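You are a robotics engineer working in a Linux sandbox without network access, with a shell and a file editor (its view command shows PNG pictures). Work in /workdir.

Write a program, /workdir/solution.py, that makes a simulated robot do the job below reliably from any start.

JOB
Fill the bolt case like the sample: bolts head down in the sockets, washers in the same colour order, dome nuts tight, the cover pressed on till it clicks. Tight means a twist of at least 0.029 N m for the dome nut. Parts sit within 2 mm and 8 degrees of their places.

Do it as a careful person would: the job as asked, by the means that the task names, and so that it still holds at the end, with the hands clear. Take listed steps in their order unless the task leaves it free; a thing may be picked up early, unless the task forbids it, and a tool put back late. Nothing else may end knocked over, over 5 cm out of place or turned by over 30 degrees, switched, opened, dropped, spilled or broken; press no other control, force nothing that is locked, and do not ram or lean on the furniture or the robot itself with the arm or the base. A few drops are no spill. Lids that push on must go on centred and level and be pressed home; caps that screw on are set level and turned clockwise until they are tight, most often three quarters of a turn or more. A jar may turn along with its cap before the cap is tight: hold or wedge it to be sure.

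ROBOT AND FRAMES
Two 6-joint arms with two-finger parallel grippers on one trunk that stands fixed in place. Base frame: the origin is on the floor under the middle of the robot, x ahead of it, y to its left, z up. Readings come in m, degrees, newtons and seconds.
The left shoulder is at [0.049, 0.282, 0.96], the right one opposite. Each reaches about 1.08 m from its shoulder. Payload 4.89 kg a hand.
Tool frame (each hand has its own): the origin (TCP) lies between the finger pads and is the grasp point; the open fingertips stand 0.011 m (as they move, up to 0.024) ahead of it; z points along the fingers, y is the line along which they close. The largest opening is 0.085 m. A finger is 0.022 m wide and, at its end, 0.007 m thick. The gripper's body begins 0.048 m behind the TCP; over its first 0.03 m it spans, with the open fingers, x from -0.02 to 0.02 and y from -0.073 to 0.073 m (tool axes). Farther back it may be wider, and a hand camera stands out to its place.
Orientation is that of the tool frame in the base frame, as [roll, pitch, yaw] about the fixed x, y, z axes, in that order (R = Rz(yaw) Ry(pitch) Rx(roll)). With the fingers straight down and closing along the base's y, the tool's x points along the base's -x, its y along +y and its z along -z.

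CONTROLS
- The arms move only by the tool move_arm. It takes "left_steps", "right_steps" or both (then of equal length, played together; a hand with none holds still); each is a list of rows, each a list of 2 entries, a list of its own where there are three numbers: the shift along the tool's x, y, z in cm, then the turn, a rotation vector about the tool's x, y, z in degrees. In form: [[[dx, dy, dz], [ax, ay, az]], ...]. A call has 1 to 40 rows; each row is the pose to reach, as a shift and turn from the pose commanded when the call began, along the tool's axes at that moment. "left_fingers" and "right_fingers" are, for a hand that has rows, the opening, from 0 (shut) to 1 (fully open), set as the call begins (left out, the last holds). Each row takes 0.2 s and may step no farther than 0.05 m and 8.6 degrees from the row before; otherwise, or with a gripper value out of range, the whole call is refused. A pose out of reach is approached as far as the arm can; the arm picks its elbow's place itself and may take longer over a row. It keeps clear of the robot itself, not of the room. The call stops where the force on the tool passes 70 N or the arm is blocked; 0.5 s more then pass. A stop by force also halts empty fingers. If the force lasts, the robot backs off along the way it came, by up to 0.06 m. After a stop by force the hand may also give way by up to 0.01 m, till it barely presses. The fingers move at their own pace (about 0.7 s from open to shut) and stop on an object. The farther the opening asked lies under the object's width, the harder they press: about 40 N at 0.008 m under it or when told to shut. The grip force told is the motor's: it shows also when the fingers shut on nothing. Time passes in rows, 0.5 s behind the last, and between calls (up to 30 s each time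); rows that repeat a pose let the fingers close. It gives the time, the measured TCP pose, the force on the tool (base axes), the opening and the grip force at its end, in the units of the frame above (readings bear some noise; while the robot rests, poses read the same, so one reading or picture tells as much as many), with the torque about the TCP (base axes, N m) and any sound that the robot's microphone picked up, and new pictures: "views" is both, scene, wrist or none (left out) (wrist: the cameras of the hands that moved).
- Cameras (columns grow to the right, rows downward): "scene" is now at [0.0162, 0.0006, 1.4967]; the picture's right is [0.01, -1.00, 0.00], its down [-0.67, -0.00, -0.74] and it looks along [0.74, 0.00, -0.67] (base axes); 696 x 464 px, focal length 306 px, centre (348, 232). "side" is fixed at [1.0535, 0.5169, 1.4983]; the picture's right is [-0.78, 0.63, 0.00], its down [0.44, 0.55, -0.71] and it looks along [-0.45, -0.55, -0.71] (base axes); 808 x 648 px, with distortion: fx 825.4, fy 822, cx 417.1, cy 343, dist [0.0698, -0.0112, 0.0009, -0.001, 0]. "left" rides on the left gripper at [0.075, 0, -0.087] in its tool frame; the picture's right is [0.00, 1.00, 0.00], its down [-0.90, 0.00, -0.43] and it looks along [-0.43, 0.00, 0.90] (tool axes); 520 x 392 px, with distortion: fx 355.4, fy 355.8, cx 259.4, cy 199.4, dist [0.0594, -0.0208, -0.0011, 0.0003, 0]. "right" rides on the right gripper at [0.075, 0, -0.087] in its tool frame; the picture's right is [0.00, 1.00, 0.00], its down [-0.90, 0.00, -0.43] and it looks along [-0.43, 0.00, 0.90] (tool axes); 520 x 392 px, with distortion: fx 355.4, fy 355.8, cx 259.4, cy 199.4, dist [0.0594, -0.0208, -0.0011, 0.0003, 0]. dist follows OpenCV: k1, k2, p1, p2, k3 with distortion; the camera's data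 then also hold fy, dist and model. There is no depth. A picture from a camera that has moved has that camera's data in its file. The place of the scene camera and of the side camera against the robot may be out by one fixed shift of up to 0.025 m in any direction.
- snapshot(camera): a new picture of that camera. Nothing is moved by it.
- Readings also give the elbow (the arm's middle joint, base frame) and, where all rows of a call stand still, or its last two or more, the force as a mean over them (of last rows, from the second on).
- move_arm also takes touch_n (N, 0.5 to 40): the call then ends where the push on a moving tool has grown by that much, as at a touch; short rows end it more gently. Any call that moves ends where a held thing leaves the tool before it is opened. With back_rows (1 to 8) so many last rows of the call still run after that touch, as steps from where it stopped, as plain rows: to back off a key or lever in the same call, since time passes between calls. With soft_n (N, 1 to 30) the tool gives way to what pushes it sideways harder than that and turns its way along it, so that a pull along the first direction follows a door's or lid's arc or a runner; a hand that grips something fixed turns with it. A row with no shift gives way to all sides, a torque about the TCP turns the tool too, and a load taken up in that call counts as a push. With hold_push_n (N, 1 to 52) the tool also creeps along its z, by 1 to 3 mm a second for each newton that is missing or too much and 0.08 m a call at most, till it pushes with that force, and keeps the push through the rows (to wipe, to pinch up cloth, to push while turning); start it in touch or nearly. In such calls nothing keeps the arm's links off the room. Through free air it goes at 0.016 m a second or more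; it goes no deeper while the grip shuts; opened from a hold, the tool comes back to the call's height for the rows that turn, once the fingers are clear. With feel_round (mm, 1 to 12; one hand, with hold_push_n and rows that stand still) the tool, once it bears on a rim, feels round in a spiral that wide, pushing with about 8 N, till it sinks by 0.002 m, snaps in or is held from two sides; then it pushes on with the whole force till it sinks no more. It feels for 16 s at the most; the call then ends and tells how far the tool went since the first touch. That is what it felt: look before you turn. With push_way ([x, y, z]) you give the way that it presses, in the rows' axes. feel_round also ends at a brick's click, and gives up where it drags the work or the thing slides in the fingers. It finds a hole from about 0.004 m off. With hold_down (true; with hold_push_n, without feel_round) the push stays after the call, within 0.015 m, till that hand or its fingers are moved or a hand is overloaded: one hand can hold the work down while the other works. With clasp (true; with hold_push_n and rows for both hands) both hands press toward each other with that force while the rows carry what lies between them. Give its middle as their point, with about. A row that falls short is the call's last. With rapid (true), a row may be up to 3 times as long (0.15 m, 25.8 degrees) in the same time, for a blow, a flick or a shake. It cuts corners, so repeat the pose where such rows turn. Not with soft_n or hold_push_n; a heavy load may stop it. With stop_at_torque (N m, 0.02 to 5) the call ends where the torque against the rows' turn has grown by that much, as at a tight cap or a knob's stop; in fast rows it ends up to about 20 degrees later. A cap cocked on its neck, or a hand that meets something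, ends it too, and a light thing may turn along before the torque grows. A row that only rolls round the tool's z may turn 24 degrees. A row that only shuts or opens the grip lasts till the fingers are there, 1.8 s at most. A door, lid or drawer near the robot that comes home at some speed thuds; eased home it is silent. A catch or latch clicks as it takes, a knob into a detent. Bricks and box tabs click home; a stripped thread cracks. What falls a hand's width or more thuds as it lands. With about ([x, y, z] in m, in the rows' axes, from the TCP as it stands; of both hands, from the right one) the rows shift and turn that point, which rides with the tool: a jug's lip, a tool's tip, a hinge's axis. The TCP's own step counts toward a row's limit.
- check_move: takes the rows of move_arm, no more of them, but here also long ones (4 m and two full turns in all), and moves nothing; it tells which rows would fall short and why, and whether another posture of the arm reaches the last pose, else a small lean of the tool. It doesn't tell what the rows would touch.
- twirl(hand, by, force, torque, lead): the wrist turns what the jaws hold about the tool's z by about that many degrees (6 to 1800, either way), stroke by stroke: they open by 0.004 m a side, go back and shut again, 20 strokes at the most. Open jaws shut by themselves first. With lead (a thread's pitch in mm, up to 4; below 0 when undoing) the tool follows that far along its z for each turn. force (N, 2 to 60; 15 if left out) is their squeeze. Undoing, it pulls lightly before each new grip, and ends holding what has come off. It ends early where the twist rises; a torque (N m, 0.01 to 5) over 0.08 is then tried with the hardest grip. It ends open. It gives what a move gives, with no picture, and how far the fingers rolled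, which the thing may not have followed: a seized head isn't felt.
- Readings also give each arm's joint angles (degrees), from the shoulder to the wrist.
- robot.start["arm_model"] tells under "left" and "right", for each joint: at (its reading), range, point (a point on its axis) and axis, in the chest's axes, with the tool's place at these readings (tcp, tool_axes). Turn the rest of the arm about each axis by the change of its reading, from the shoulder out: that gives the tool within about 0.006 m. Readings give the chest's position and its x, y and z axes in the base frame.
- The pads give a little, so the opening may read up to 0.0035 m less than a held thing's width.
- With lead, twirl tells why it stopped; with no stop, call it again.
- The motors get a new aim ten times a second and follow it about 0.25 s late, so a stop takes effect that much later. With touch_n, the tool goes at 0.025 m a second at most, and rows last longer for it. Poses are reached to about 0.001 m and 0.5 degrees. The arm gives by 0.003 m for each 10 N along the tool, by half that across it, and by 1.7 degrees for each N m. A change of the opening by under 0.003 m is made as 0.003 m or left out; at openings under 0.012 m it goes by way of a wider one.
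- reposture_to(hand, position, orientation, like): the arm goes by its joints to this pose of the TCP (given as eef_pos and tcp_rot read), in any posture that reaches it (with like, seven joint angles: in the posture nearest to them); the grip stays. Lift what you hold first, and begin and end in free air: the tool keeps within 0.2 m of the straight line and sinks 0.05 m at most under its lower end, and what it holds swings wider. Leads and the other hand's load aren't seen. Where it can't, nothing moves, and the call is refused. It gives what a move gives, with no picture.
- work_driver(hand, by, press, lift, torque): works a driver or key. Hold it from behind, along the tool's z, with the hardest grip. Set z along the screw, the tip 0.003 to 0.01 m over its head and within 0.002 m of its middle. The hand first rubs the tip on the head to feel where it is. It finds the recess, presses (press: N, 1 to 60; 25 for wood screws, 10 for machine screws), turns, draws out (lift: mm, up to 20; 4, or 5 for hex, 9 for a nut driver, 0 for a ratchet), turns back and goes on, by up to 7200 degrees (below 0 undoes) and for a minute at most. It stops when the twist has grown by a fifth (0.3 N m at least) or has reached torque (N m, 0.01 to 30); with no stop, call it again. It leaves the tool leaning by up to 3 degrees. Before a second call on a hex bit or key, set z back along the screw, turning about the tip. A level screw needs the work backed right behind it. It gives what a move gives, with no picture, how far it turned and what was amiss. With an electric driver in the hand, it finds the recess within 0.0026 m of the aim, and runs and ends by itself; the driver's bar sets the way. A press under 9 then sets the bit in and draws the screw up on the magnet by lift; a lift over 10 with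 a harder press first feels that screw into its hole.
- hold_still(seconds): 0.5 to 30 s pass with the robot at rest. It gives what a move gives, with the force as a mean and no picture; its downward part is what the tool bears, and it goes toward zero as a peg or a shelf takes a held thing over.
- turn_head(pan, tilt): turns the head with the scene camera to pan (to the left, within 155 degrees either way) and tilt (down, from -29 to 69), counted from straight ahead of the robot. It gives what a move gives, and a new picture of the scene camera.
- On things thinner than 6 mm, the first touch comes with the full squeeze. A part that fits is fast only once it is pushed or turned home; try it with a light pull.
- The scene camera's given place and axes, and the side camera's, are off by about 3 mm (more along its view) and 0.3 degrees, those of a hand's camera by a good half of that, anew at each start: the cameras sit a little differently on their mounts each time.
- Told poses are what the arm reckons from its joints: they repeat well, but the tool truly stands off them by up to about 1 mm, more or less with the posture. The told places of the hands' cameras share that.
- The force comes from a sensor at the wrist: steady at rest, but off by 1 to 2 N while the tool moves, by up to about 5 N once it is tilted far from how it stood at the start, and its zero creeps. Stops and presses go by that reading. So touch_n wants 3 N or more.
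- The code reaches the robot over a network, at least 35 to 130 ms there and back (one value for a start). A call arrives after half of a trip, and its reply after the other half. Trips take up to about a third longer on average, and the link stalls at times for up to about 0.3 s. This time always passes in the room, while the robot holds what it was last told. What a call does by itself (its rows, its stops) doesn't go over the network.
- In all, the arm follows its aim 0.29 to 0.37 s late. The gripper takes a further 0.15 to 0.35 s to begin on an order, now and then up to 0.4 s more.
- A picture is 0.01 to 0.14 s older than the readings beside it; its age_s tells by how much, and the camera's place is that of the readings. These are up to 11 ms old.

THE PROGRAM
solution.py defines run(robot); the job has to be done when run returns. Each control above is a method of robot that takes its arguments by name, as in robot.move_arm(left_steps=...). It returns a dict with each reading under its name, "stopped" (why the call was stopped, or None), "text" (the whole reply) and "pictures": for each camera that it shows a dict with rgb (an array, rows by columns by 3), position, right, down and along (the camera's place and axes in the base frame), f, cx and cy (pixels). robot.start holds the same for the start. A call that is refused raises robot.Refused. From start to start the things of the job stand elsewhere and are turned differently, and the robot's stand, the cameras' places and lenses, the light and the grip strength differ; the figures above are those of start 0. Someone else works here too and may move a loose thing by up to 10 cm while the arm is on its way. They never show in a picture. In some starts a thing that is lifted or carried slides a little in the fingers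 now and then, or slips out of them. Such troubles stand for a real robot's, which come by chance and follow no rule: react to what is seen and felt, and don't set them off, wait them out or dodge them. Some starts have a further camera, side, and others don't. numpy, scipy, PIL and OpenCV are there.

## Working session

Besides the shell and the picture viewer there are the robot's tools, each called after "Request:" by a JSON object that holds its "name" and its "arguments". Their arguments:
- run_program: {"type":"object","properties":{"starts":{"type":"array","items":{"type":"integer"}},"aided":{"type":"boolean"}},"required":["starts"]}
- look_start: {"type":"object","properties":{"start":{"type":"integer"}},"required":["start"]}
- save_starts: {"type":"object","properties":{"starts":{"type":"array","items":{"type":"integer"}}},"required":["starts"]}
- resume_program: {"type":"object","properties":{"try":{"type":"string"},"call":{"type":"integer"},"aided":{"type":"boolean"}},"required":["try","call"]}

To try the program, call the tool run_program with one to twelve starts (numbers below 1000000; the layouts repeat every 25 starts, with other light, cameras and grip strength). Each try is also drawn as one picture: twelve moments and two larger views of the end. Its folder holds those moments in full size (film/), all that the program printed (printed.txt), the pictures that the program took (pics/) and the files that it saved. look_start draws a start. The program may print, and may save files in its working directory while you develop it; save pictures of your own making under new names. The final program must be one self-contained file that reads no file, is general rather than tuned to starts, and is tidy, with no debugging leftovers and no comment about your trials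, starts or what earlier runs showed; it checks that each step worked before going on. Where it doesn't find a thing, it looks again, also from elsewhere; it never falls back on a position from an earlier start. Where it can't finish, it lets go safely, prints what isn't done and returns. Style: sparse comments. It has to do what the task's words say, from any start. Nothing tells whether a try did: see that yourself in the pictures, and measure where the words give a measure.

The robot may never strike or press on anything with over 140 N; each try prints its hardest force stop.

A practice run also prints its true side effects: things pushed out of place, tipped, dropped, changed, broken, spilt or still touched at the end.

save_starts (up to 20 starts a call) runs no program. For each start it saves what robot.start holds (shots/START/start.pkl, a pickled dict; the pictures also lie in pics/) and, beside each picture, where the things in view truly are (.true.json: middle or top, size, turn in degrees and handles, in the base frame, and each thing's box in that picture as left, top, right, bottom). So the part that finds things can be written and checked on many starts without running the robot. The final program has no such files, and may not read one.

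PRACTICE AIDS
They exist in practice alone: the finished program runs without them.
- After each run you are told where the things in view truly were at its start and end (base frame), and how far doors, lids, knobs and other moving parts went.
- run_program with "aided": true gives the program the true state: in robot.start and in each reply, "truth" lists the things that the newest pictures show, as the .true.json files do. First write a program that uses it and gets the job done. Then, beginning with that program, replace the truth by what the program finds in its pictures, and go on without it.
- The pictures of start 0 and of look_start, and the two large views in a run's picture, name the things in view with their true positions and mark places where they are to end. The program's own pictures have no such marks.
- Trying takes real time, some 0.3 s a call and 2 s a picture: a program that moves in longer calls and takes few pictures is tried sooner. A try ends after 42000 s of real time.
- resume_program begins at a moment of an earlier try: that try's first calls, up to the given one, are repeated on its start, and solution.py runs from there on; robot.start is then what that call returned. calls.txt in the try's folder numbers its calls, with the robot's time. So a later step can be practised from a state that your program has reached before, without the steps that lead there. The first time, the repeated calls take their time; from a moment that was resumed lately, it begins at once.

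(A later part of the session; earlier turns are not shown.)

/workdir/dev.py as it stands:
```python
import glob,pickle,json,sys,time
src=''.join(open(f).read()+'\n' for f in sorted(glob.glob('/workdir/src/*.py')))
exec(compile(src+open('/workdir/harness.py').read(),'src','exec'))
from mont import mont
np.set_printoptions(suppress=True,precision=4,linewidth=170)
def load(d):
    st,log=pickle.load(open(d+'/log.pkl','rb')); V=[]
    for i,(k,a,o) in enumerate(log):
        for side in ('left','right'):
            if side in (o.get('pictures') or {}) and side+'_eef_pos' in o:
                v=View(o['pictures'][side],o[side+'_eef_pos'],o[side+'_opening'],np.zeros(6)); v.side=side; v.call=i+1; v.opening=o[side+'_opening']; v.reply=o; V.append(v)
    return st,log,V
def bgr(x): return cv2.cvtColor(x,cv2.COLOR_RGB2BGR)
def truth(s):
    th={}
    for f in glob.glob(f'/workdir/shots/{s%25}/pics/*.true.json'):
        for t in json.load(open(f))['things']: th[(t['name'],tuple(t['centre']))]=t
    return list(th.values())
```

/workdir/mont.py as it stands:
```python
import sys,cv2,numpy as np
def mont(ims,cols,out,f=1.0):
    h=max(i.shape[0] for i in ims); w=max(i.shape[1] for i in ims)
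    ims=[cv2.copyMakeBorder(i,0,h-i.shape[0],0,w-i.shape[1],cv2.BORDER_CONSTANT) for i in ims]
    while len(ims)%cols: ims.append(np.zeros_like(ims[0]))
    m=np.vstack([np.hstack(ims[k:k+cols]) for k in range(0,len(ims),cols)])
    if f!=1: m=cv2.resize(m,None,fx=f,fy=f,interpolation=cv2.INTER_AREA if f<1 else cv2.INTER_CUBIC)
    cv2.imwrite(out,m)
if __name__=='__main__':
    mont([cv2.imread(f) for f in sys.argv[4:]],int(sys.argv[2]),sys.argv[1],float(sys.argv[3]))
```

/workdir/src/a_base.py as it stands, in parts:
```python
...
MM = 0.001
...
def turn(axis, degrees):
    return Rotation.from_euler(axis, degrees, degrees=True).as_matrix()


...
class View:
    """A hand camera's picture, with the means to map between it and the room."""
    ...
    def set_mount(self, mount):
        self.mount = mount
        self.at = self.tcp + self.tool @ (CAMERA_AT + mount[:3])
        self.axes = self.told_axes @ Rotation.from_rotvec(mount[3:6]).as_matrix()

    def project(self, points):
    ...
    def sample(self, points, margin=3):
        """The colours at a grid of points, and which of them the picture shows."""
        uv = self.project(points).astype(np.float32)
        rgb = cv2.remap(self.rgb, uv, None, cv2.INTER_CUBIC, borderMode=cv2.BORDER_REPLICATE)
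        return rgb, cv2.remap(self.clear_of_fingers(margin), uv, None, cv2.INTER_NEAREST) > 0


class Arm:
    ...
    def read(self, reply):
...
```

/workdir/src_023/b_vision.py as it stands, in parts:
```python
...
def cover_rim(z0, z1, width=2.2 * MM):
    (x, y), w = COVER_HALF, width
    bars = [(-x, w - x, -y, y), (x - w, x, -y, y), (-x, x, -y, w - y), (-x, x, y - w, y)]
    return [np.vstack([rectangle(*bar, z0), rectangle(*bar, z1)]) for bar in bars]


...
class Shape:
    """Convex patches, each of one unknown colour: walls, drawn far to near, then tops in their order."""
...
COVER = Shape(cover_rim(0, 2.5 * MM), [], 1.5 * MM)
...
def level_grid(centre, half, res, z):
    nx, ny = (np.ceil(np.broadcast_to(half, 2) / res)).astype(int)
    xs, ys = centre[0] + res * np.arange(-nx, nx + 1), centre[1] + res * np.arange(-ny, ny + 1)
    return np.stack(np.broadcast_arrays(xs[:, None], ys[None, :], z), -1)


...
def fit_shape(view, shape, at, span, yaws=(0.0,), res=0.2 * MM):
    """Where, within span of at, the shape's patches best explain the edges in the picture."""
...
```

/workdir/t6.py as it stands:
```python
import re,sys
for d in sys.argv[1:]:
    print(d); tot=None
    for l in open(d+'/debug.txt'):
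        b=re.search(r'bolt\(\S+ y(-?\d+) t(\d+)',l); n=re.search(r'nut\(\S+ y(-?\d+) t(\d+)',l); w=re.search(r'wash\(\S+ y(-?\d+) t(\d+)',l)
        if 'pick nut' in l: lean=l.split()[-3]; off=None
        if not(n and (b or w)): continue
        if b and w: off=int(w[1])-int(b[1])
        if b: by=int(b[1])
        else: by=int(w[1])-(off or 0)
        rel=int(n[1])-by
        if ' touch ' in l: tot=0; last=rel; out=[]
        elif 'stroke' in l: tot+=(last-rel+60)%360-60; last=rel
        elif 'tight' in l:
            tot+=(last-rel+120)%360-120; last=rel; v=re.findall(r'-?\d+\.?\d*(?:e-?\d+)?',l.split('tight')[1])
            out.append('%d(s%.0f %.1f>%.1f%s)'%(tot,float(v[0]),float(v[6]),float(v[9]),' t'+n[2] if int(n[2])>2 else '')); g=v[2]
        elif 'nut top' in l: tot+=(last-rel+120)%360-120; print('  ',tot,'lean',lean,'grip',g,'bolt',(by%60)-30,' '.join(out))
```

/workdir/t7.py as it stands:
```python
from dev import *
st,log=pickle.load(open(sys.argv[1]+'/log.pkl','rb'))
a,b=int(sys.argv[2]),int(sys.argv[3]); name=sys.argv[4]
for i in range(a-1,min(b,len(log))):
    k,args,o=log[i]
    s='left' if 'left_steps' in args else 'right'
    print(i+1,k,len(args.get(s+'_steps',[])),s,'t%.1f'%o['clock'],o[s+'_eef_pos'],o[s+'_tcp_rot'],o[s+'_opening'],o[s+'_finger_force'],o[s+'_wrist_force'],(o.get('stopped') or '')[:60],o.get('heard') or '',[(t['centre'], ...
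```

```bash
cd /workdir; python t6.py runs/026_start* | cut -c1-200; grep -E 'MISHAP|STOPPED|HEARD|relay|felt' runs/026_start*/debug.txt | sed 's/runs.026_//; s/.debug.txt//' | cut -c1-150 | uniq -f1
```

```text
runs/026_start10
   1834 lean 0 grip 41.7 bolt -4 1744(s15 1.8>-1.1 t9) 1811(s8 1.0>0.4) 1833(s2 1.9>1.0) 1834(s10 2.1>1.8) 1834(s21 1.9>1.4) 1834(s18 1.3>0.8)
   1834 lean 0 grip 41.9 bolt -3 1757(s2 1.7>1.0) 1820(s12 1.9>1.5) 1833(s2 1.3>0.9) 1834(s23 1.8>1.0) 1834(s19 2.3>1.3)
   1834 lean 0 grip 42 bolt 5 1753(s12 1.5>1.0) 1814(s12 2.1>1.7) 1834(s11 1.5>1.2)
   1831 lean 15 grip 41.7 bolt -4 1755(s1 1.4>0.9) 1822(s11 1.9>1.2) 1830(s12 1.2>0.3) 1831(s17 1.3>1.0)
runs/026_start14
   1833 lean 0 grip 38 bolt -5 1756(s-10 2.1>-1.4) 1826(s22 0.2>-0.2) 1834(s12 -1.0>-1.3) 1834(s19 0.1>-1.0) 1834(s19 0.6>-1.1) 1833(s17 0.4>-0.8) 1833(s19 -0.2>-1.0) 1834(s20 1.2>-0.7) 1833(s19 1.0>-
   1835 lean 0 grip 37.7 bolt -4 1755(s2 1.4>0.5) 1820(s11 1.5>1.2) 1834(s2 1.6>0.5) 1834(s22 1.3>0.6) 1835(s19 1.5>0.5)
   1835 lean 0 grip 37.7 bolt -4 1756(s8 2.0>1.5) 1818(s13 1.8>0.8) 1833(s8 1.1>0.4) 1835(s14 2.0>1.4) 1835(s18 1.6>0.7)
   1836 lean 10 grip 38.5 bolt -3 1756(s4 1.7>0.7) 1819(s11 2.2>1.5) 1835(s5 2.4>1.6) 1835(s16 1.5>0.5) 1836(s19 1.8>1.5)
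runs/026_start16
runs/026_start18
   1822 lean 0 grip 21.9 bolt -4 1755(s2 1.8>-1.0) 1815(s19 1.6>-0.5) 1821(s13 1.6>0.9) 1822(s17 1.0>0.3)
   1822 lean 0 grip 21.8 bolt -3 1752(s4 1.7>1.2) 1814(s17 1.7>1.0) 1821(s10 1.9>1.3) 1822(s19 1.3>0.0)
   1822 lean 5 grip 21.7 bolt -4 1753(s6 1.7>1.1) 1813(s18 1.3>0.6) 1821(s10 1.7>0.8) 1822(s19 1.7>0.7)
   1825 lean 10 grip 22.2 bolt -3 1757(s5 1.2>-0.1) 1815(s17 1.6>0.2) 1824(s10 1.7>0.6) 1825(s19 1.3>0.6)
runs/026_start2
   1834 lean 0 grip 42.2 bolt -3 1752(s9 1.7>-1.3 t10) 1814(s9 1.2>0.6) 1831(s4 1.7>1.1) 1832(s17 1.8>1.5) 1833(s18 2.4>1.3) 1834(s17 2.2>1.6)
   1834 lean 0 grip 41.8 bolt -3 1750(s-2 1.7>0.7) 1821(s15 1.5>0.7) 1832(s6 1.7>0.8) 1833(s19 1.7>1.2) 1834(s19 1.5>1.1)
   1836 lean 0 grip 41.8 bolt -4 1756(s-1 1.7>1.5) 1821(s15 1.5>1.0) 1835(s7 1.6>0.8) 1835(s16 1.7>0.8) 1836(s19 1.8>1.3)
   1835 lean 0 grip 41.8 bolt -4 1759(s2 1.6>0.2) 1822(s14 2.0>1.2) 1835(s2 1.8>1.0) 1835(s24 1.9>0.8) 1835(s17 1.9>1.4)
runs/026_start20
   1830 lean 20 grip 40.6 bolt -3 1756(s8 1.6>0.5) 1816(s13 0.2>-1.0) 1823(s12 -0.3>-1.4) 1830(s12 -0.5>-1.1) 1830(s21 0.4>-0.9) 1830(s20 -0.6>-1.1) 1830(s17 -0.1>-1.1) 1830(s20 2.5>2.4) 1830(s19 2.4>
   1825 lean 20 grip 40.8 bolt -4 1759(s-5 2.4>1.6) 1803(s-17 -0.3>-1.1) 1823(s1 -0.2>-1.2) 1823(s11 -0.1>-1.2) 1824(s18 1.2>0.2) 1825(s18 0.5>-0.6) 1825(s18 -0.3>-1.3) 1825(s20 0.4>-0.9) 1825(s19 0.4
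   1831 lean 5 grip 41.1 bolt -3 1758(s-3 1.7>0.9) 1822(s18 0.2>-1.1) 1831(s7 0.8>-1.2) 1832(s19 0.2>-1.1) 1831(s20 0.6>-0.8) 1831(s18 0.4>-0.8) 1831(s19 0.7>-0.5) 1832(s19 1.6>1.2) 1831(s21 1.7>1.0)
runs/026_start21
   1831 lean 20 grip 33.8 bolt -3 1756(s3 1.3>0.4) 1804(s4 -0.4>-1.0) 1816(s3 -0.6>-1.2) 1822(s-10 2.1>1.1) 1822(s11 -0.7>-1.1) 1830(s8 2.5>2.2) 1832(s21 -0.8>-1.1) 1831(s18 -0.7>-1.1) 1832(s18 1.8>1.
   1829 lean 15 grip 34 bolt -4 1755(s-2 1.0>0.3) 1818(s14 1.6>0.8) 1828(s14 1.8>1.0) 1829(s20 2.0>1.0)
   1839 lean 5 grip 33.9 bolt -3 1756(s4 1.8>1.5) 1818(s12 1.5>-0.0) 1831(s7 1.5>0.4) 1832(s17 1.4>0.1) 1839(s11 0.6>-0.9) 1839(s18 0.1>-1.4) 1840(s22 0.4>-0.5)
runs/026_start22
   1821 lean 0 grip 19.9 bolt -4 1751(s3 1.6>-1.0) 1791(s1 1.6>-1.2 t3) 1819(s5 1.2>0.6) 1818(s-10 1.9>1.4) 1821(s9 1.7>1.0) 1821(s17 1.6>1.1) 1821(s19 1.5>0.7)
   1822 lean 0 grip 19.6 bolt -3 1758(s1 1.7>0.6) 1815(s21 1.8>0.6) 1821(s11 1.7>0.7) 1822(s19 1.6>0.6)
   1823 lean 0 grip 19.7 bolt -4 1756(s5 1.3>0.8) 1812(s18 1.2>0.1) 1822(s6 1.4>0.3) 1823(s22 1.5>0.8) 1823(s18 2.0>1.0)
   1822 lean 5 grip 19.4 bolt -2 1755(s3 1.5>0.8) 1813(s16 2.2>1.4) 1821(s12 2.7>2.0) 1822(s19 1.4>0.2)
runs/026_start6
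   1829 lean 0 grip 32.7 bolt -3 1752(s3 1.7>-1.0) 1817(s13 1.5>0.5) 1828(s9 1.8>1.2) 1830(s16 1.6>1.3) 1829(s19 1.3>0.6)
   1834 lean 0 grip 32.4 bolt -4 1752(s2 2.0>1.5) 1819(s13 1.3>0.6) 1831(s5 1.7>0.5) 1835(s19 1.6>1.0) 1834(s18 1.7>1.0)
   1829 lean 0 grip 32.2 bolt -3 1752(s7 1.9>1.4) 1815(s13 -0.1>-1.0) 1826(s7 2.2>0.8) 1828(s19 1.5>1.1) 1829(s18 1.2>0.7) 1829(s19 1.3>0.8)
   1831 lean 0 grip 32.4 bolt -4 1754(s-1 1.2>0.9) 1820(s15 2.1>1.2) 1830(s9 2.0>0.8) 1831(s18 1.9>0.8) 1831(s19 1.5>0.5)
runs/026_start7
   1824 lean 0 grip 24.7 bolt -4 1753(s2 1.8>-1.2) 1787(s-7 2.1>-1.0) 1823(s-21 1.9>0.9) 1823(s12 2.0>1.0) 1824(s20 0.7>0.2) 1824(s19 1.7>1.2)
   1825 lean 0 grip 24.5 bolt -4 1758(s-0 1.6>0.7) 1818(s22 1.8>0.3) 1825(s11 1.1>-0.5) 1825(s18 1.5>-0.1)
   1826 lean 0 grip 24.8 bolt -4 1754(s-0 1.6>0.5) 1817(s19 2.0>0.4) 1824(s11 1.6>-0.1) 1826(s17 1.7>0.0)
   1825 lean 0 grip 24.4 bolt -4 1757(s1 1.7>0.3) 1816(s19 1.9>0.3) 1823(s12 2.0>0.7) 1825(s17 1.0>0.1)
runs/026_start8
   1831 lean 0 grip 34.2 bolt -3 1756(s7 1.7>-1.3) 1818(s14 0.9>0.3) 1830(s9 2.0>0.9) 1830(s15 2.1>1.7) 1831(s18 2.0>1.5)
   1831 lean 0 grip 34.5 bolt -5 1754(s-9 1.5>0.3) 1824(s18 0.4>-0.7) 1830(s15 2.1>1.3) 1832(s18 1.5>0.6)
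   1832 lean 0 grip 34.3 bolt -6 1754(s10 1.6>0.9) 1815(s13 2.2>1.3) 1831(s9 1.6>1.1) 1832(s11 2.1>1.5)
   1833 lean 0 grip 34.3 bolt -4 1759(s2 1.7>0.8) 1821(s13 1.6>0.5) 1832(s8 2.2>1.1) 1832(s20 1.5>0.9) 1833(s18 1.0>0.5)
runs/026_start9
   1830 lean 0 grip 31.6 bolt -4 1756(s5 1.3>-1.3) 1816(s12 2.1>0.7) 1825(s9 2.2>1.1) 1830(s15 1.2>0.4)
   1830 lean 0 grip 31.9 bolt -3 1756(s-2 1.6>0.8) 1821(s16 1.0>0.1) 1829(s11 1.4>0.8) 1830(s20 1.6>0.4)
   1829 lean 0 grip 31.5 bolt -3 1757(s-7 1.8>0.9) 1824(s21 1.5>0.7) 1827(s14 1.3>0.4) 1829(s18 1.4>0.4)
   1829 lean 0 grip 31.9 bolt -3 1752(s1 1.2>-0.1) 1818(s13 1.7>0.8) 1826(s11 -0.3>-1.1) 1828(s18 1.6>1.0) 1829(s19 2.4>1.4)
start10:[472] HEARD snap
start14:[390] MISHAP there is no room to grip the nut
start14:[484] HEARD snap
start16:[83] MISHAP a bolt is out of reach
start16:[85] MISHAP the bolt was a nut
start16:[92] MISHAP a bolt is out of reach
start18:[63] MISHAP the grip missed the bolt
start18:[82] MISHAP the bolt was not where it had been
start18:[108] relay to [0.7695 0.0452 0.7984]
start18:[435] MISHAP the cover did not go over the tray
start18:[458] HEARD snap
start20:[240] STOPPED stopped in row 9 (left hand): the held thing left the tool; the commanded pose is now the measured one
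start20:[240] MISHAP the left arm stopped in row 9 (left hand): the held thing left the tool; the commanded pose is now the measured one
start20:[336] relay to [ 0.7697 -0.0352  0.7994]
start20:[450] MISHAP a nut is out of reach
start21:[101] relay to [ 0.7697 -0.0653  0.8016]
start21:[441] MISHAP a nut is out of reach
start22:[436] MISHAP the cover did not go over the tray
start22:[456] HEARD snap
start6:[482] MISHAP the cover did not go over the tray
start6:[504] HEARD snap
start9:[427] MISHAP the cover did not go over the tray
start9:[481] HEARD snap
```

```bash
cd /workdir && for s in 18 22 6 9 2 10; do echo "-- $s"; sed -n '/== set the cover/,$p' runs/026_start$s/debug.txt | grep -v -E 'blob|press|match' | sed -E 's/(bolt|wash|nut)\([^)]*\) ?//g' | cut -c1-170; done; python t7.py runs/026_start20 238 241 nut | cut -c1-420
```

```text
-- 18
[421] == set the cover on 1012
[421] pick cover [818.3 -33.3 798.4] yaw -3 sh 0.67 hue 0 b 0.00 right 16.29 0 86.97 89.92
[422]   look cover [820.1 -30.  799.7] yaw -3 sh 0.54 hue 0 b 0.00
[425]   grip 49.2 8.4
[426]   in hand 5.8 49.2 [ 899.4 -105.2  846.5] cove(900,-103,864 y90 t0)
[435]   cover [ 0.5 -0.   3.2] [ 0.2 -0.1  1. ] cove(900,-102,827 y90 t2)
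[435] MISHAP the cover did not go over the tray
[440] pick cover [818.9 -29.9 799.7] yaw -3 sh 0.67 hue 0 b 0.00 right 16.29 0 87.25 89.92
[441]   look cover [819.4 -27.3 799.7] yaw -3 sh 0.60 hue 0 b 0.00
[444]   grip 49.2 8.2
[445]   in hand 0 49.2 [ 899.6 -105.2  846.6] cove(900,-105,864 y90 t0)
[452]   cover [ 0.4856 -0.2377  1.1019] [1.  0.1 1.4] cove(900,-105,825 y90 t0)
[457]   cover top 1.088 cove(900,-105,825 y90 t0)
[458] HEARD snap
[459]   sounds ['snap'] cove(900,-105,824 y90 t0)
[460] real time 1460
-- 22
[427] == set the cover on 1019
[427] pick cover [700.1  66.5 799.5] yaw -8 sh 0.72 hue 0 b 0.00 right 13.72 0 82.45 90.16
[429]   look cover [698.8  63.3 799.5] yaw -7 sh 0.58 hue 0 b 0.00
[432]   grip 49.1 7.3
[433]   in hand -4.4 49.1 [800.6  44.7 847.1] cove(801,48,864 y-90 t0)
[436]   cover [-0.2  0.2  3.4] [0.6 0.5 1.5] cove(800,48,827 y-90 t2)
[436] MISHAP the cover did not go over the tray
[441] pick cover [699.2  63.7 799.5] yaw -7 sh 0.72 hue 0 b 0.00 right 13.74 0 82.62 90.16
[442]   look cover [699.7  66.3 799.5] yaw -8 sh 0.60 hue 0 b 0.00
[445]   grip 49.1 7
[446]   in hand 1.3 49.1 [800.1  44.8 845.9] cove(800,45,864 y-90 t0)
[449]   cover [-0.3247  0.1314  1.1999] [0.5 0.1 0.9] cove(800,45,825 y-90 t0)
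[455]   cover top 1.1 cove(800,45,825 y-90 t0)
[456] HEARD snap
[457]   sounds ['snap'] cove(800,45,824 y-90 t0)
[458] real time 1539
-- 6
[465] == set the cover on 1008
[465] pick cover [ 704.2 -120.9  798.7] yaw -6 sh 0.73 hue 0 b 0.00 left 10.95 0 -96.31 -89.96
[467]   look cover [ 702.7 -119.2  799.8] yaw -7 sh 0.52 hue 0 b 0.00
[470]   grip 48.8 12.3
[471]   in hand 5 48.8 [800.1 -55.7 846.1] cove(800,-55,858 y-90 t0)
[482]   cover [ 0.4 -0.2  6. ] [0.2 1.3 0.1] cove(800,-55,825 y-90 t0)
[482] MISHAP the cover did not go over the tray
[487] pick cover [ 702.4 -119.6  799.8] yaw -7 sh 0.73 hue 0 b 0.00 left 10.98 0 -96.74 -89.96
[488]   look cover [ 702.4 -119.2  799.8] yaw -7 sh 0.56 hue 0 b 0.00
[491]   grip 48.8 12.3
[492]   in hand -3.1 48.8 [800.5 -55.5 846.5] cove(800,-55,864 y-90 t0)
[497]   cover [ 0.3314 -0.1814  1.1   ] [0.4 1.6 0.4] cove(800,-55,825 y-90 t0)
[503]   cover top 1.106 cove(800,-55,825 y-90 t0)
[504] HEARD snap
[505]   sounds ['snap'] cove(800,-55,824 y-90 t0)
[506] real time 1465
-- 9
[418] == set the cover on 976.1
[418] pick cover [703.7  75.1 802.1] yaw -21 sh 0.69 hue 0 b 0.00 right 11.54 0 69 90.12
[420]   look cover [702.9  74.5 799.5] yaw -21 sh 0.52 hue 0 b 0.00
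[423]   grip 49.3 11.9
[424]   in hand 1.8 49.3 [799.1  44.9 846.1] cove(799,47,864 y90 t0)
[427]   cover [ 0.9 -0.4  3.9] [ 0.7  0.1 -0.5] cove(799,46,828 y90 t1)
[427] MISHAP the cover did not go over the tray
[432] pick cover [702.3  74.7 799.5] yaw -21 sh 0.69 hue 0 b 0.00 right 11.54 0 69.1 90.12
[433]   look cover [702.2  74.5 799.5] yaw -21 sh 0.53 hue 0 b 0.00
[436]   grip 49.3 12.2
[437]   in hand 3.3 48.7 [799.   44.6 846.6] cove(798,46,864 y90 t0)
[440]   cover [-0.  -0.5  4.1] [ 0.  -0.3  1.5] cove(799,46,828 y90 t0)
[440] MISHAP the cover did not go over the tray
[445] pick cover [701.9  74.7 799.5] yaw -21 sh 0.69 hue 0 b 0.00 right 11.54 0 69.19 90.12
[446]   look cover [702.   74.8 799.5] yaw -21 sh 0.56 hue 0 b 0.00
[449]   grip 49.3 11.9
[450]   in hand 2.7 48.7 [799.   44.4 846.7] cove(799,46,864 y90 t0)
[453]   cover [ 1.  -1.   3.2] [ 0.5 -1.2 -0.4] cove(799,46,827 y90 t0)
[453] MISHAP the cover did not go over the tray
[458] pick cover [701.1  76.3 799.5] yaw -21 sh 0.69 hue 0 b 0.00 right 11.54 0 69.23 90.12
[459]   look cover [700.7  76.5 799.5] yaw -21 sh 0.57 hue 0 b 0.00
[462]   grip 49.3 11.8
[463]   in hand 1.4 49.3 [799.   45.  846.7] cove(798,46,864 y90 t0)
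[474]   cover [0.9078 0.1465 1.3   ] [-0.2  0.2  1. ] cove(799,46,825 y90 t0)
[480]   cover top 1.182 cove(799,46,825 y90 t0)
[481] HEARD snap
[482]   sounds ['snap'] cove(800,45,824 y90 t0)
[483] real time 1576
-- 2
[441] == set the cover on 1035
[441] pick cover [709.5 -29.2 798.2] yaw -3 sh 0.72 hue 0 b 0.00 right 11.33 0 87.36 90.18
[442]   look cover [707.4 -29.6 799.7] yaw -3 sh 0.59 hue 0 b 0.00
[445]   grip 48.5 18.8
[446]   in hand -1.9 48.5 [799.9  -5.1 846.1] cove(800,-5,863 y-90 t0)
[449]   cover [ 0.3521 -0.2014  1.202 ] [0.  0.4 1.6] cove(800,-5,825 y-90 t0)
[454]   cover top 1.206 cove(800,-5,825 y-90 t0)
[455] HEARD snap
[456]   sounds ['snap'] cove(800,-5,824 y-90 t0)
[457] real time 1563
-- 10
[452] == set the cover on 1035
[452] pick cover [699.3  40.8 798.5] yaw 6 sh 0.69 hue 0 b 0.00 right 12.65 0 95.55 89.78
[454]   look cover [702.3  42.5 799. ] yaw 6 sh 0.51 hue 0 b 0.00
[457]   grip 48.6 15.5
[458]   in hand -4 48.6 [800.2  44.  845.9] cove(801,45,864 y-90 t0)
[465]   cover [0.2662 0.1571 1.1028] [0.4 0.7 1.6] cove(801,45,825 y-90 t0)
[471]   cover top 1.188 cove(801,45,825 y-90 t0)
[472] HEARD snap
[473]   sounds ['snap'] cove(800,44,824 y-90 t0)
[474] real time 1562
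238 move_arm 8 left t586.5 [0.7793, -0.0604, 0.8268] [179.9, 15.1, 170.2] 0.02 0.1 [-0.2, 1.0, 0.6]   [([0.781, -0.06, 0.806], 84.0, 0), ([0.9, -0.012, 0.829], 149.0, 0), ([0.888, -0.094, 0.806], -74.0, 0), ([0.913, -0.137, 0.806], 105.0, 0)]
239 move_arm 5 left t588.7 [0.7793, -0.0604, 0.8267] [179.9, 15.1, 169.7] 0.0099 40.8 [0.2, 0.9, 0.4]   [([0.781, -0.061, 0.806], 78.0, 1), ([0.9, -0.012, 0.829], 149.0, 0), ([0.888, -0.094, 0.806], -74.0, 0), ([0.913, -0.137, 0.806], 105.0, 0)]
240 move_arm 14 left t591.1 [0.8689, 0.0041, 0.9176] [-179.9, 14.8, -159.8] 0.0 32.8 [-0.3, 0.8, 0.2] stopped in row 9 (left hand): the held thing left the tool;   [([0.848, 0.03, 0.805], 141.0, 90), ([0.9, -0.012, 0.829], 149.0, 0), ([0.888, -0.094, 0.806], -74.0, 0), ([0.913, -0.137, 0.806], 105.0, 0)]
241 move_arm 5 left t592.9 [0.8485, 0.0044, 0.9979] [-180.0, 6.2, -180.0] 0.0853 0.0 [0.5, -0.3, -0.4]   [([0.849, 0.03, 0.805], 141.0, 90), ([0.9, -0.012, 0.829], 149.0, 0), ([0.888, -0.094, 0.806], -74.0, 0), ([0.913, -0.137, 0.806], 105.0, 0)]
```

```bash
cd /workdir && cat > z4.py <<'E'
from dev import *
ims=[]
for a in sys.argv[1:]:
    d,c=a.split(':'); st,log,V=load(glob.glob('runs/'+d)[0])
    for c in c.split(','):
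        v=[v for v in V if v.call==int(c)][0]; im=bgr(v.rgb).copy()
        cv2.putText(im,d+' '+c,(5,20),0,0.6,(0,255,255),2); ims.append(im)
        print(d,c,[(t['centre'],t['yaw']) for t in v.reply.get('truth',[]) if 'cover' in t['name']])
    del log,V
mont(ims,3 if len(ims)>4 else 2,'v/a.png',1)
E
python z4.py 026_start22:429,433,442 026_start9:420,424,459
```

```text
026_start22 429 [([0.699, 0.066, 0.817], -97.0)]
026_start22 433 [([0.801, 0.048, 0.864], -90.0)]
026_start22 442 [([0.7, 0.067, 0.817], -98.0)]
026_start9 420 [([0.703, 0.076, 0.817], 69.0)]
026_start9 424 [([0.799, 0.047, 0.864], 90.0)]
026_start9 459 [([0.701, 0.078, 0.817], 69.0)]
```

View /workdir/v/a.png

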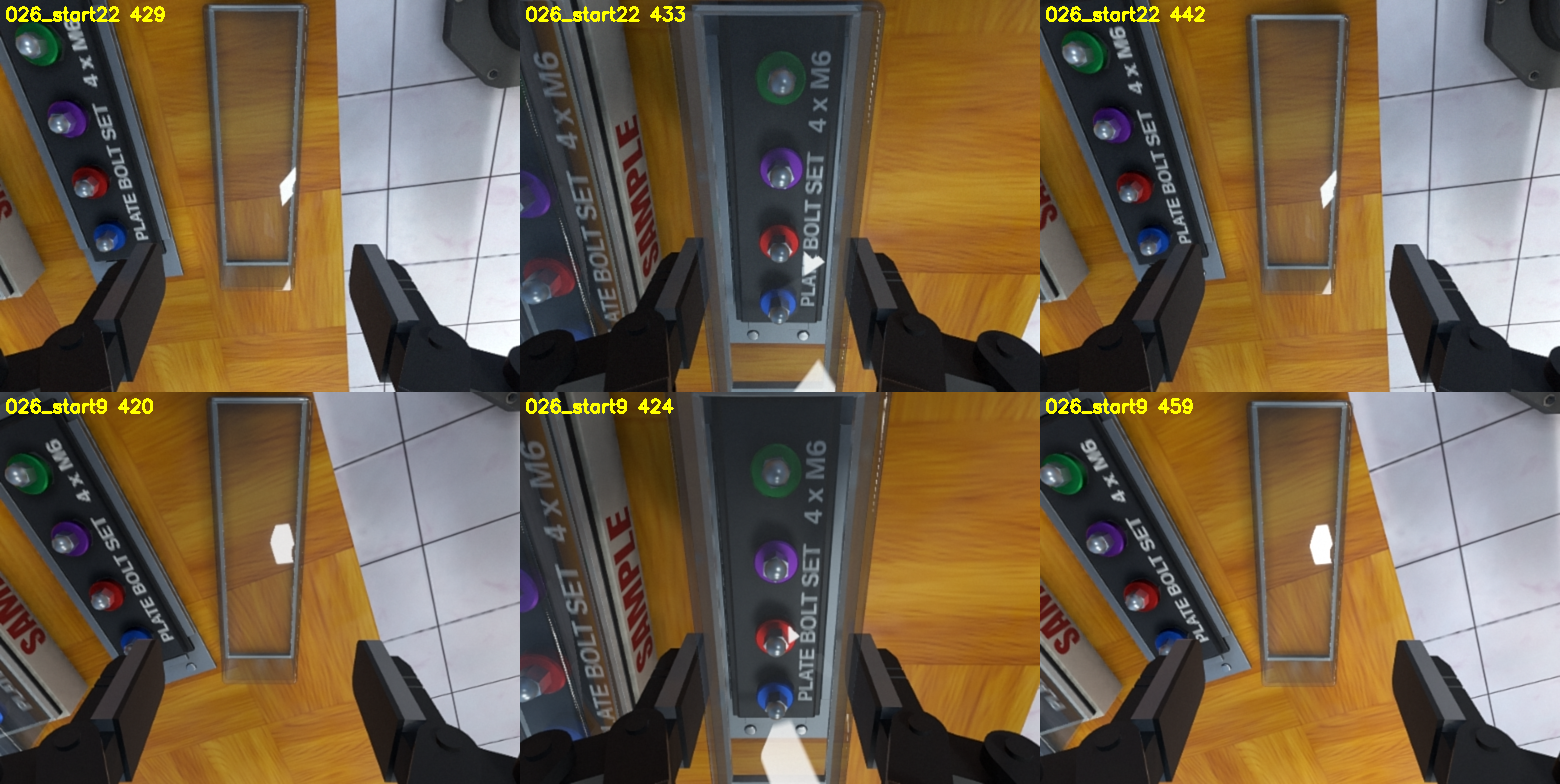

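```bash
cd /workdir && cat > t8.py <<'E'
from dev import *
import re
out=[]
for d in sorted(glob.glob('runs/026_start*')+glob.glob('runs/023_start*')):
    txt=open(d+'/debug.txt').read()
    calls=[(int(m[1]),m[2],m[3]) for m in re.finditer(r'\[(\d+)\]   look cover \[(.*?)\] yaw (-?\d+)',txt)][:3]
    if not calls: continue
    mounts={m[1]:np.array(list(map(float,m[2].split())))/1000 for m in re.finditer(r'(left|right) table \S+ mount \[(.*?)\]',txt)}
    st,log,V=load(d)
    for c,at,yaw in calls:
        v=[v for v in V if v.call==c][0]; v.set_mount(mounts[v.side])
        t=[t for t in v.reply['truth'] if 'cover' in t['name']][0]
        out.append((d[5:],c,dict(pic=v.reply['pictures'][v.side],tcp=v.tcp,op=v.opening,mount=v.mount),np.array(list(map(float,at.split())))/1000,float(yaw),t))
    del log,V
pickle.dump(out,open('v/covers.pkl','wb'))
E
python t8.py; cat > t9.py <<'E'
from dev import *
D=pickle.load(open('v/covers.pkl','rb')); ims=[]
for d,c,p,at,yaw,t in D[::3]:
    v=View(p['pic'],p['tcp'],p['op'],p['mount']); tc=np.array(t['centre']); R=turn('z',yaw)
    row=[]
    for s in (-1,1):
        g=level_grid((0,s*0.083),(0.012,0.009),0.1*MM,0.0)@R.T+[tc[0],tc[1],at[2]]
        im=bgr(v.sample(g)[0]).copy(); cv2.line(im,(90+s*10,0),(90+s*10,30),(0,255,0),1); cv2.putText(im,'%d'%(np.dot(v.at-tc,R[:,1])*1000*s),(5,230),0,0.6,(0,255,255),1); row.append(im)
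    ims.append(np.hstack(row))
mont(ims,4,'v/a.png',1)
E
python t9.py
```

```text
(no output)
```

View /workdir/v/a.png

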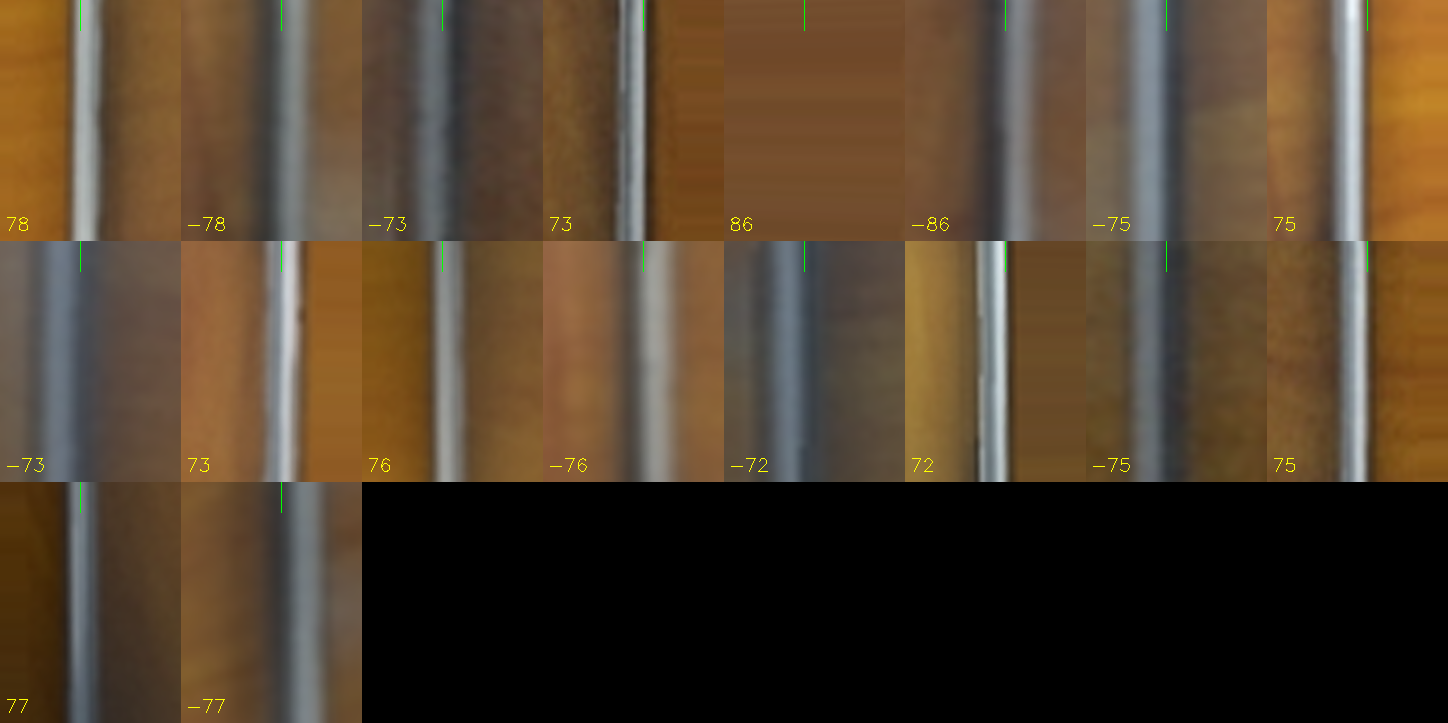

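```bash
cd /workdir && cat > t9.py <<'E'
from dev import *
import dev
D=pickle.load(open('v/covers.pkl','rb'))
M={'now':COVER,'tops2.5':Shape(cover_rim(0,2.5*MM),cover_rim(2.5*MM,2.5*MM),1.5*MM),'tops2':Shape(cover_rim(0,2*MM),cover_rim(2*MM,2*MM),1.5*MM),'tops3':Shape(cover_rim(0,3*MM),cover_rim(3*MM,3*MM),1.5*MM)}
print(list(M))
E=[]
for d,c,p,at,yaw,t in D:
    v=View(p['pic'],p['tcp'],p['op'],p['mount']); tc=np.array(t['centre']); R=turn('z',yaw); r=[]
    ends=[v.project(np.array([tc[0],tc[1],at[2]])+R[:,1]*s*0.084)[1] for s in(-1,1)]
    for k,m in M.items():
        f=fit_shape(v,m,np.array([tc[0],tc[1],at[2]]),6*MM,yaw+np.arange(-2,2.1,0.5),0.45*MM)
        e=(f.at-tc)*[1,1,0]; r+=[np.dot(e,v.tool[:,0])*1000,f.share]
    E.append(r); print(d,c,np.round(r,2),np.round(sorted(ends)))
E=np.array(E); print(E.mean(0),E.std(0))
E
python t9.py
```

```text
['now', 'tops2.5', 'tops2', 'tops3']
023_start1 462 [0.56 0.68 0.49 0.7  0.54 0.68 0.49 0.73] [ 15. 265.]
023_start1 472 [0.13 0.64 0.   0.67 0.09 0.65 0.   0.7 ] [ 10. 263.]
023_start1 482 [0.49 0.63 0.37 0.67 0.46 0.64 0.37 0.7 ] [ 11. 263.]
023_start12 481 [-0.    0.56 -0.05  0.59 -0.04  0.57 -0.02  0.61] [  8. 258.]
023_start12 491 [0.3  0.55 0.26 0.57 0.29 0.55 0.28 0.59] [  7. 258.]
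023_start13 422 [-1.44  0.52 -0.26  0.56 -0.47  0.55  0.46  0.58] [-18. 239.]
023_start13 432 [-0.86  0.5  -0.47  0.54 -0.74  0.53  0.15  0.56] [-22. 238.]
023_start13 442 [-1.35  0.53 -0.32  0.56 -1.16  0.54 -0.12  0.58] [-25. 237.]
023_start4 425 [0.17 0.55 0.13 0.59 0.16 0.57 0.15 0.6 ] [  6. 258.]
023_start4 435 [-0.68  0.57 -0.71  0.63 -0.72  0.61 -0.7   0.64] [ 12. 262.]
023_start4 445 [-0.38  0.58 -0.41  0.62 -0.41  0.6  -0.4   0.63] [ 13. 262.]
026_start10 454 [0.45 0.5  0.43 0.52 0.44 0.51 0.4  0.52] [  4. 258.]
026_start14 466 [1.19 0.5  1.17 0.52 1.19 0.51 1.16 0.53] [  8. 261.]
026_start18 422 [0.37 0.64 0.34 0.65 0.36 0.65 0.29 0.66] [ 17. 265.]
026_start18 441 [0.26 0.59 0.25 0.6  0.26 0.6  0.17 0.61] [ 10. 261.]
026_start2 442 [0.6  0.58 0.51 0.62 0.57 0.6  0.49 0.65] [ 14. 263.]
026_start22 429 [ 2.73  0.57 -0.02  0.57  0.05  0.55 -0.05  0.6 ] [  5. 261.]
026_start22 442 [0.81 0.61 0.76 0.63 0.78 0.61 0.72 0.65] [ 16. 266.]
026_start6 467 [-0.24  0.52 -0.33  0.56 -0.28  0.54 -0.34  0.57] [  3. 258.]
026_start6 488 [-0.1   0.55 -0.15  0.57 -0.11  0.57 -0.2   0.6 ] [  7. 260.]
026_start7 438 [0.37 0.54 0.36 0.56 0.36 0.56 0.31 0.56] [ 10. 263.]
026_start8 425 [-0.21  0.57 -0.28  0.6  -0.23  0.59 -0.3   0.63] [ 11. 261.]
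026_start9 420 [1.44 0.52 1.41 0.56 1.41 0.54 1.44 0.57] [  8. 262.]
026_start9 433 [1.33 0.52 1.29 0.56 1.28 0.55 1.31 0.57] [ 11. 264.]
026_start9 446 [1.11 0.55 1.08 0.58 1.07 0.56 1.1  0.6 ] [ 12. 264.]
[0.2822 0.5626 0.2341 0.5922 0.2063 0.5774 0.2864 0.6093] [0.8856 0.0465 0.5613 0.0464 0.6377 0.0445 0.531  0.0508]
```

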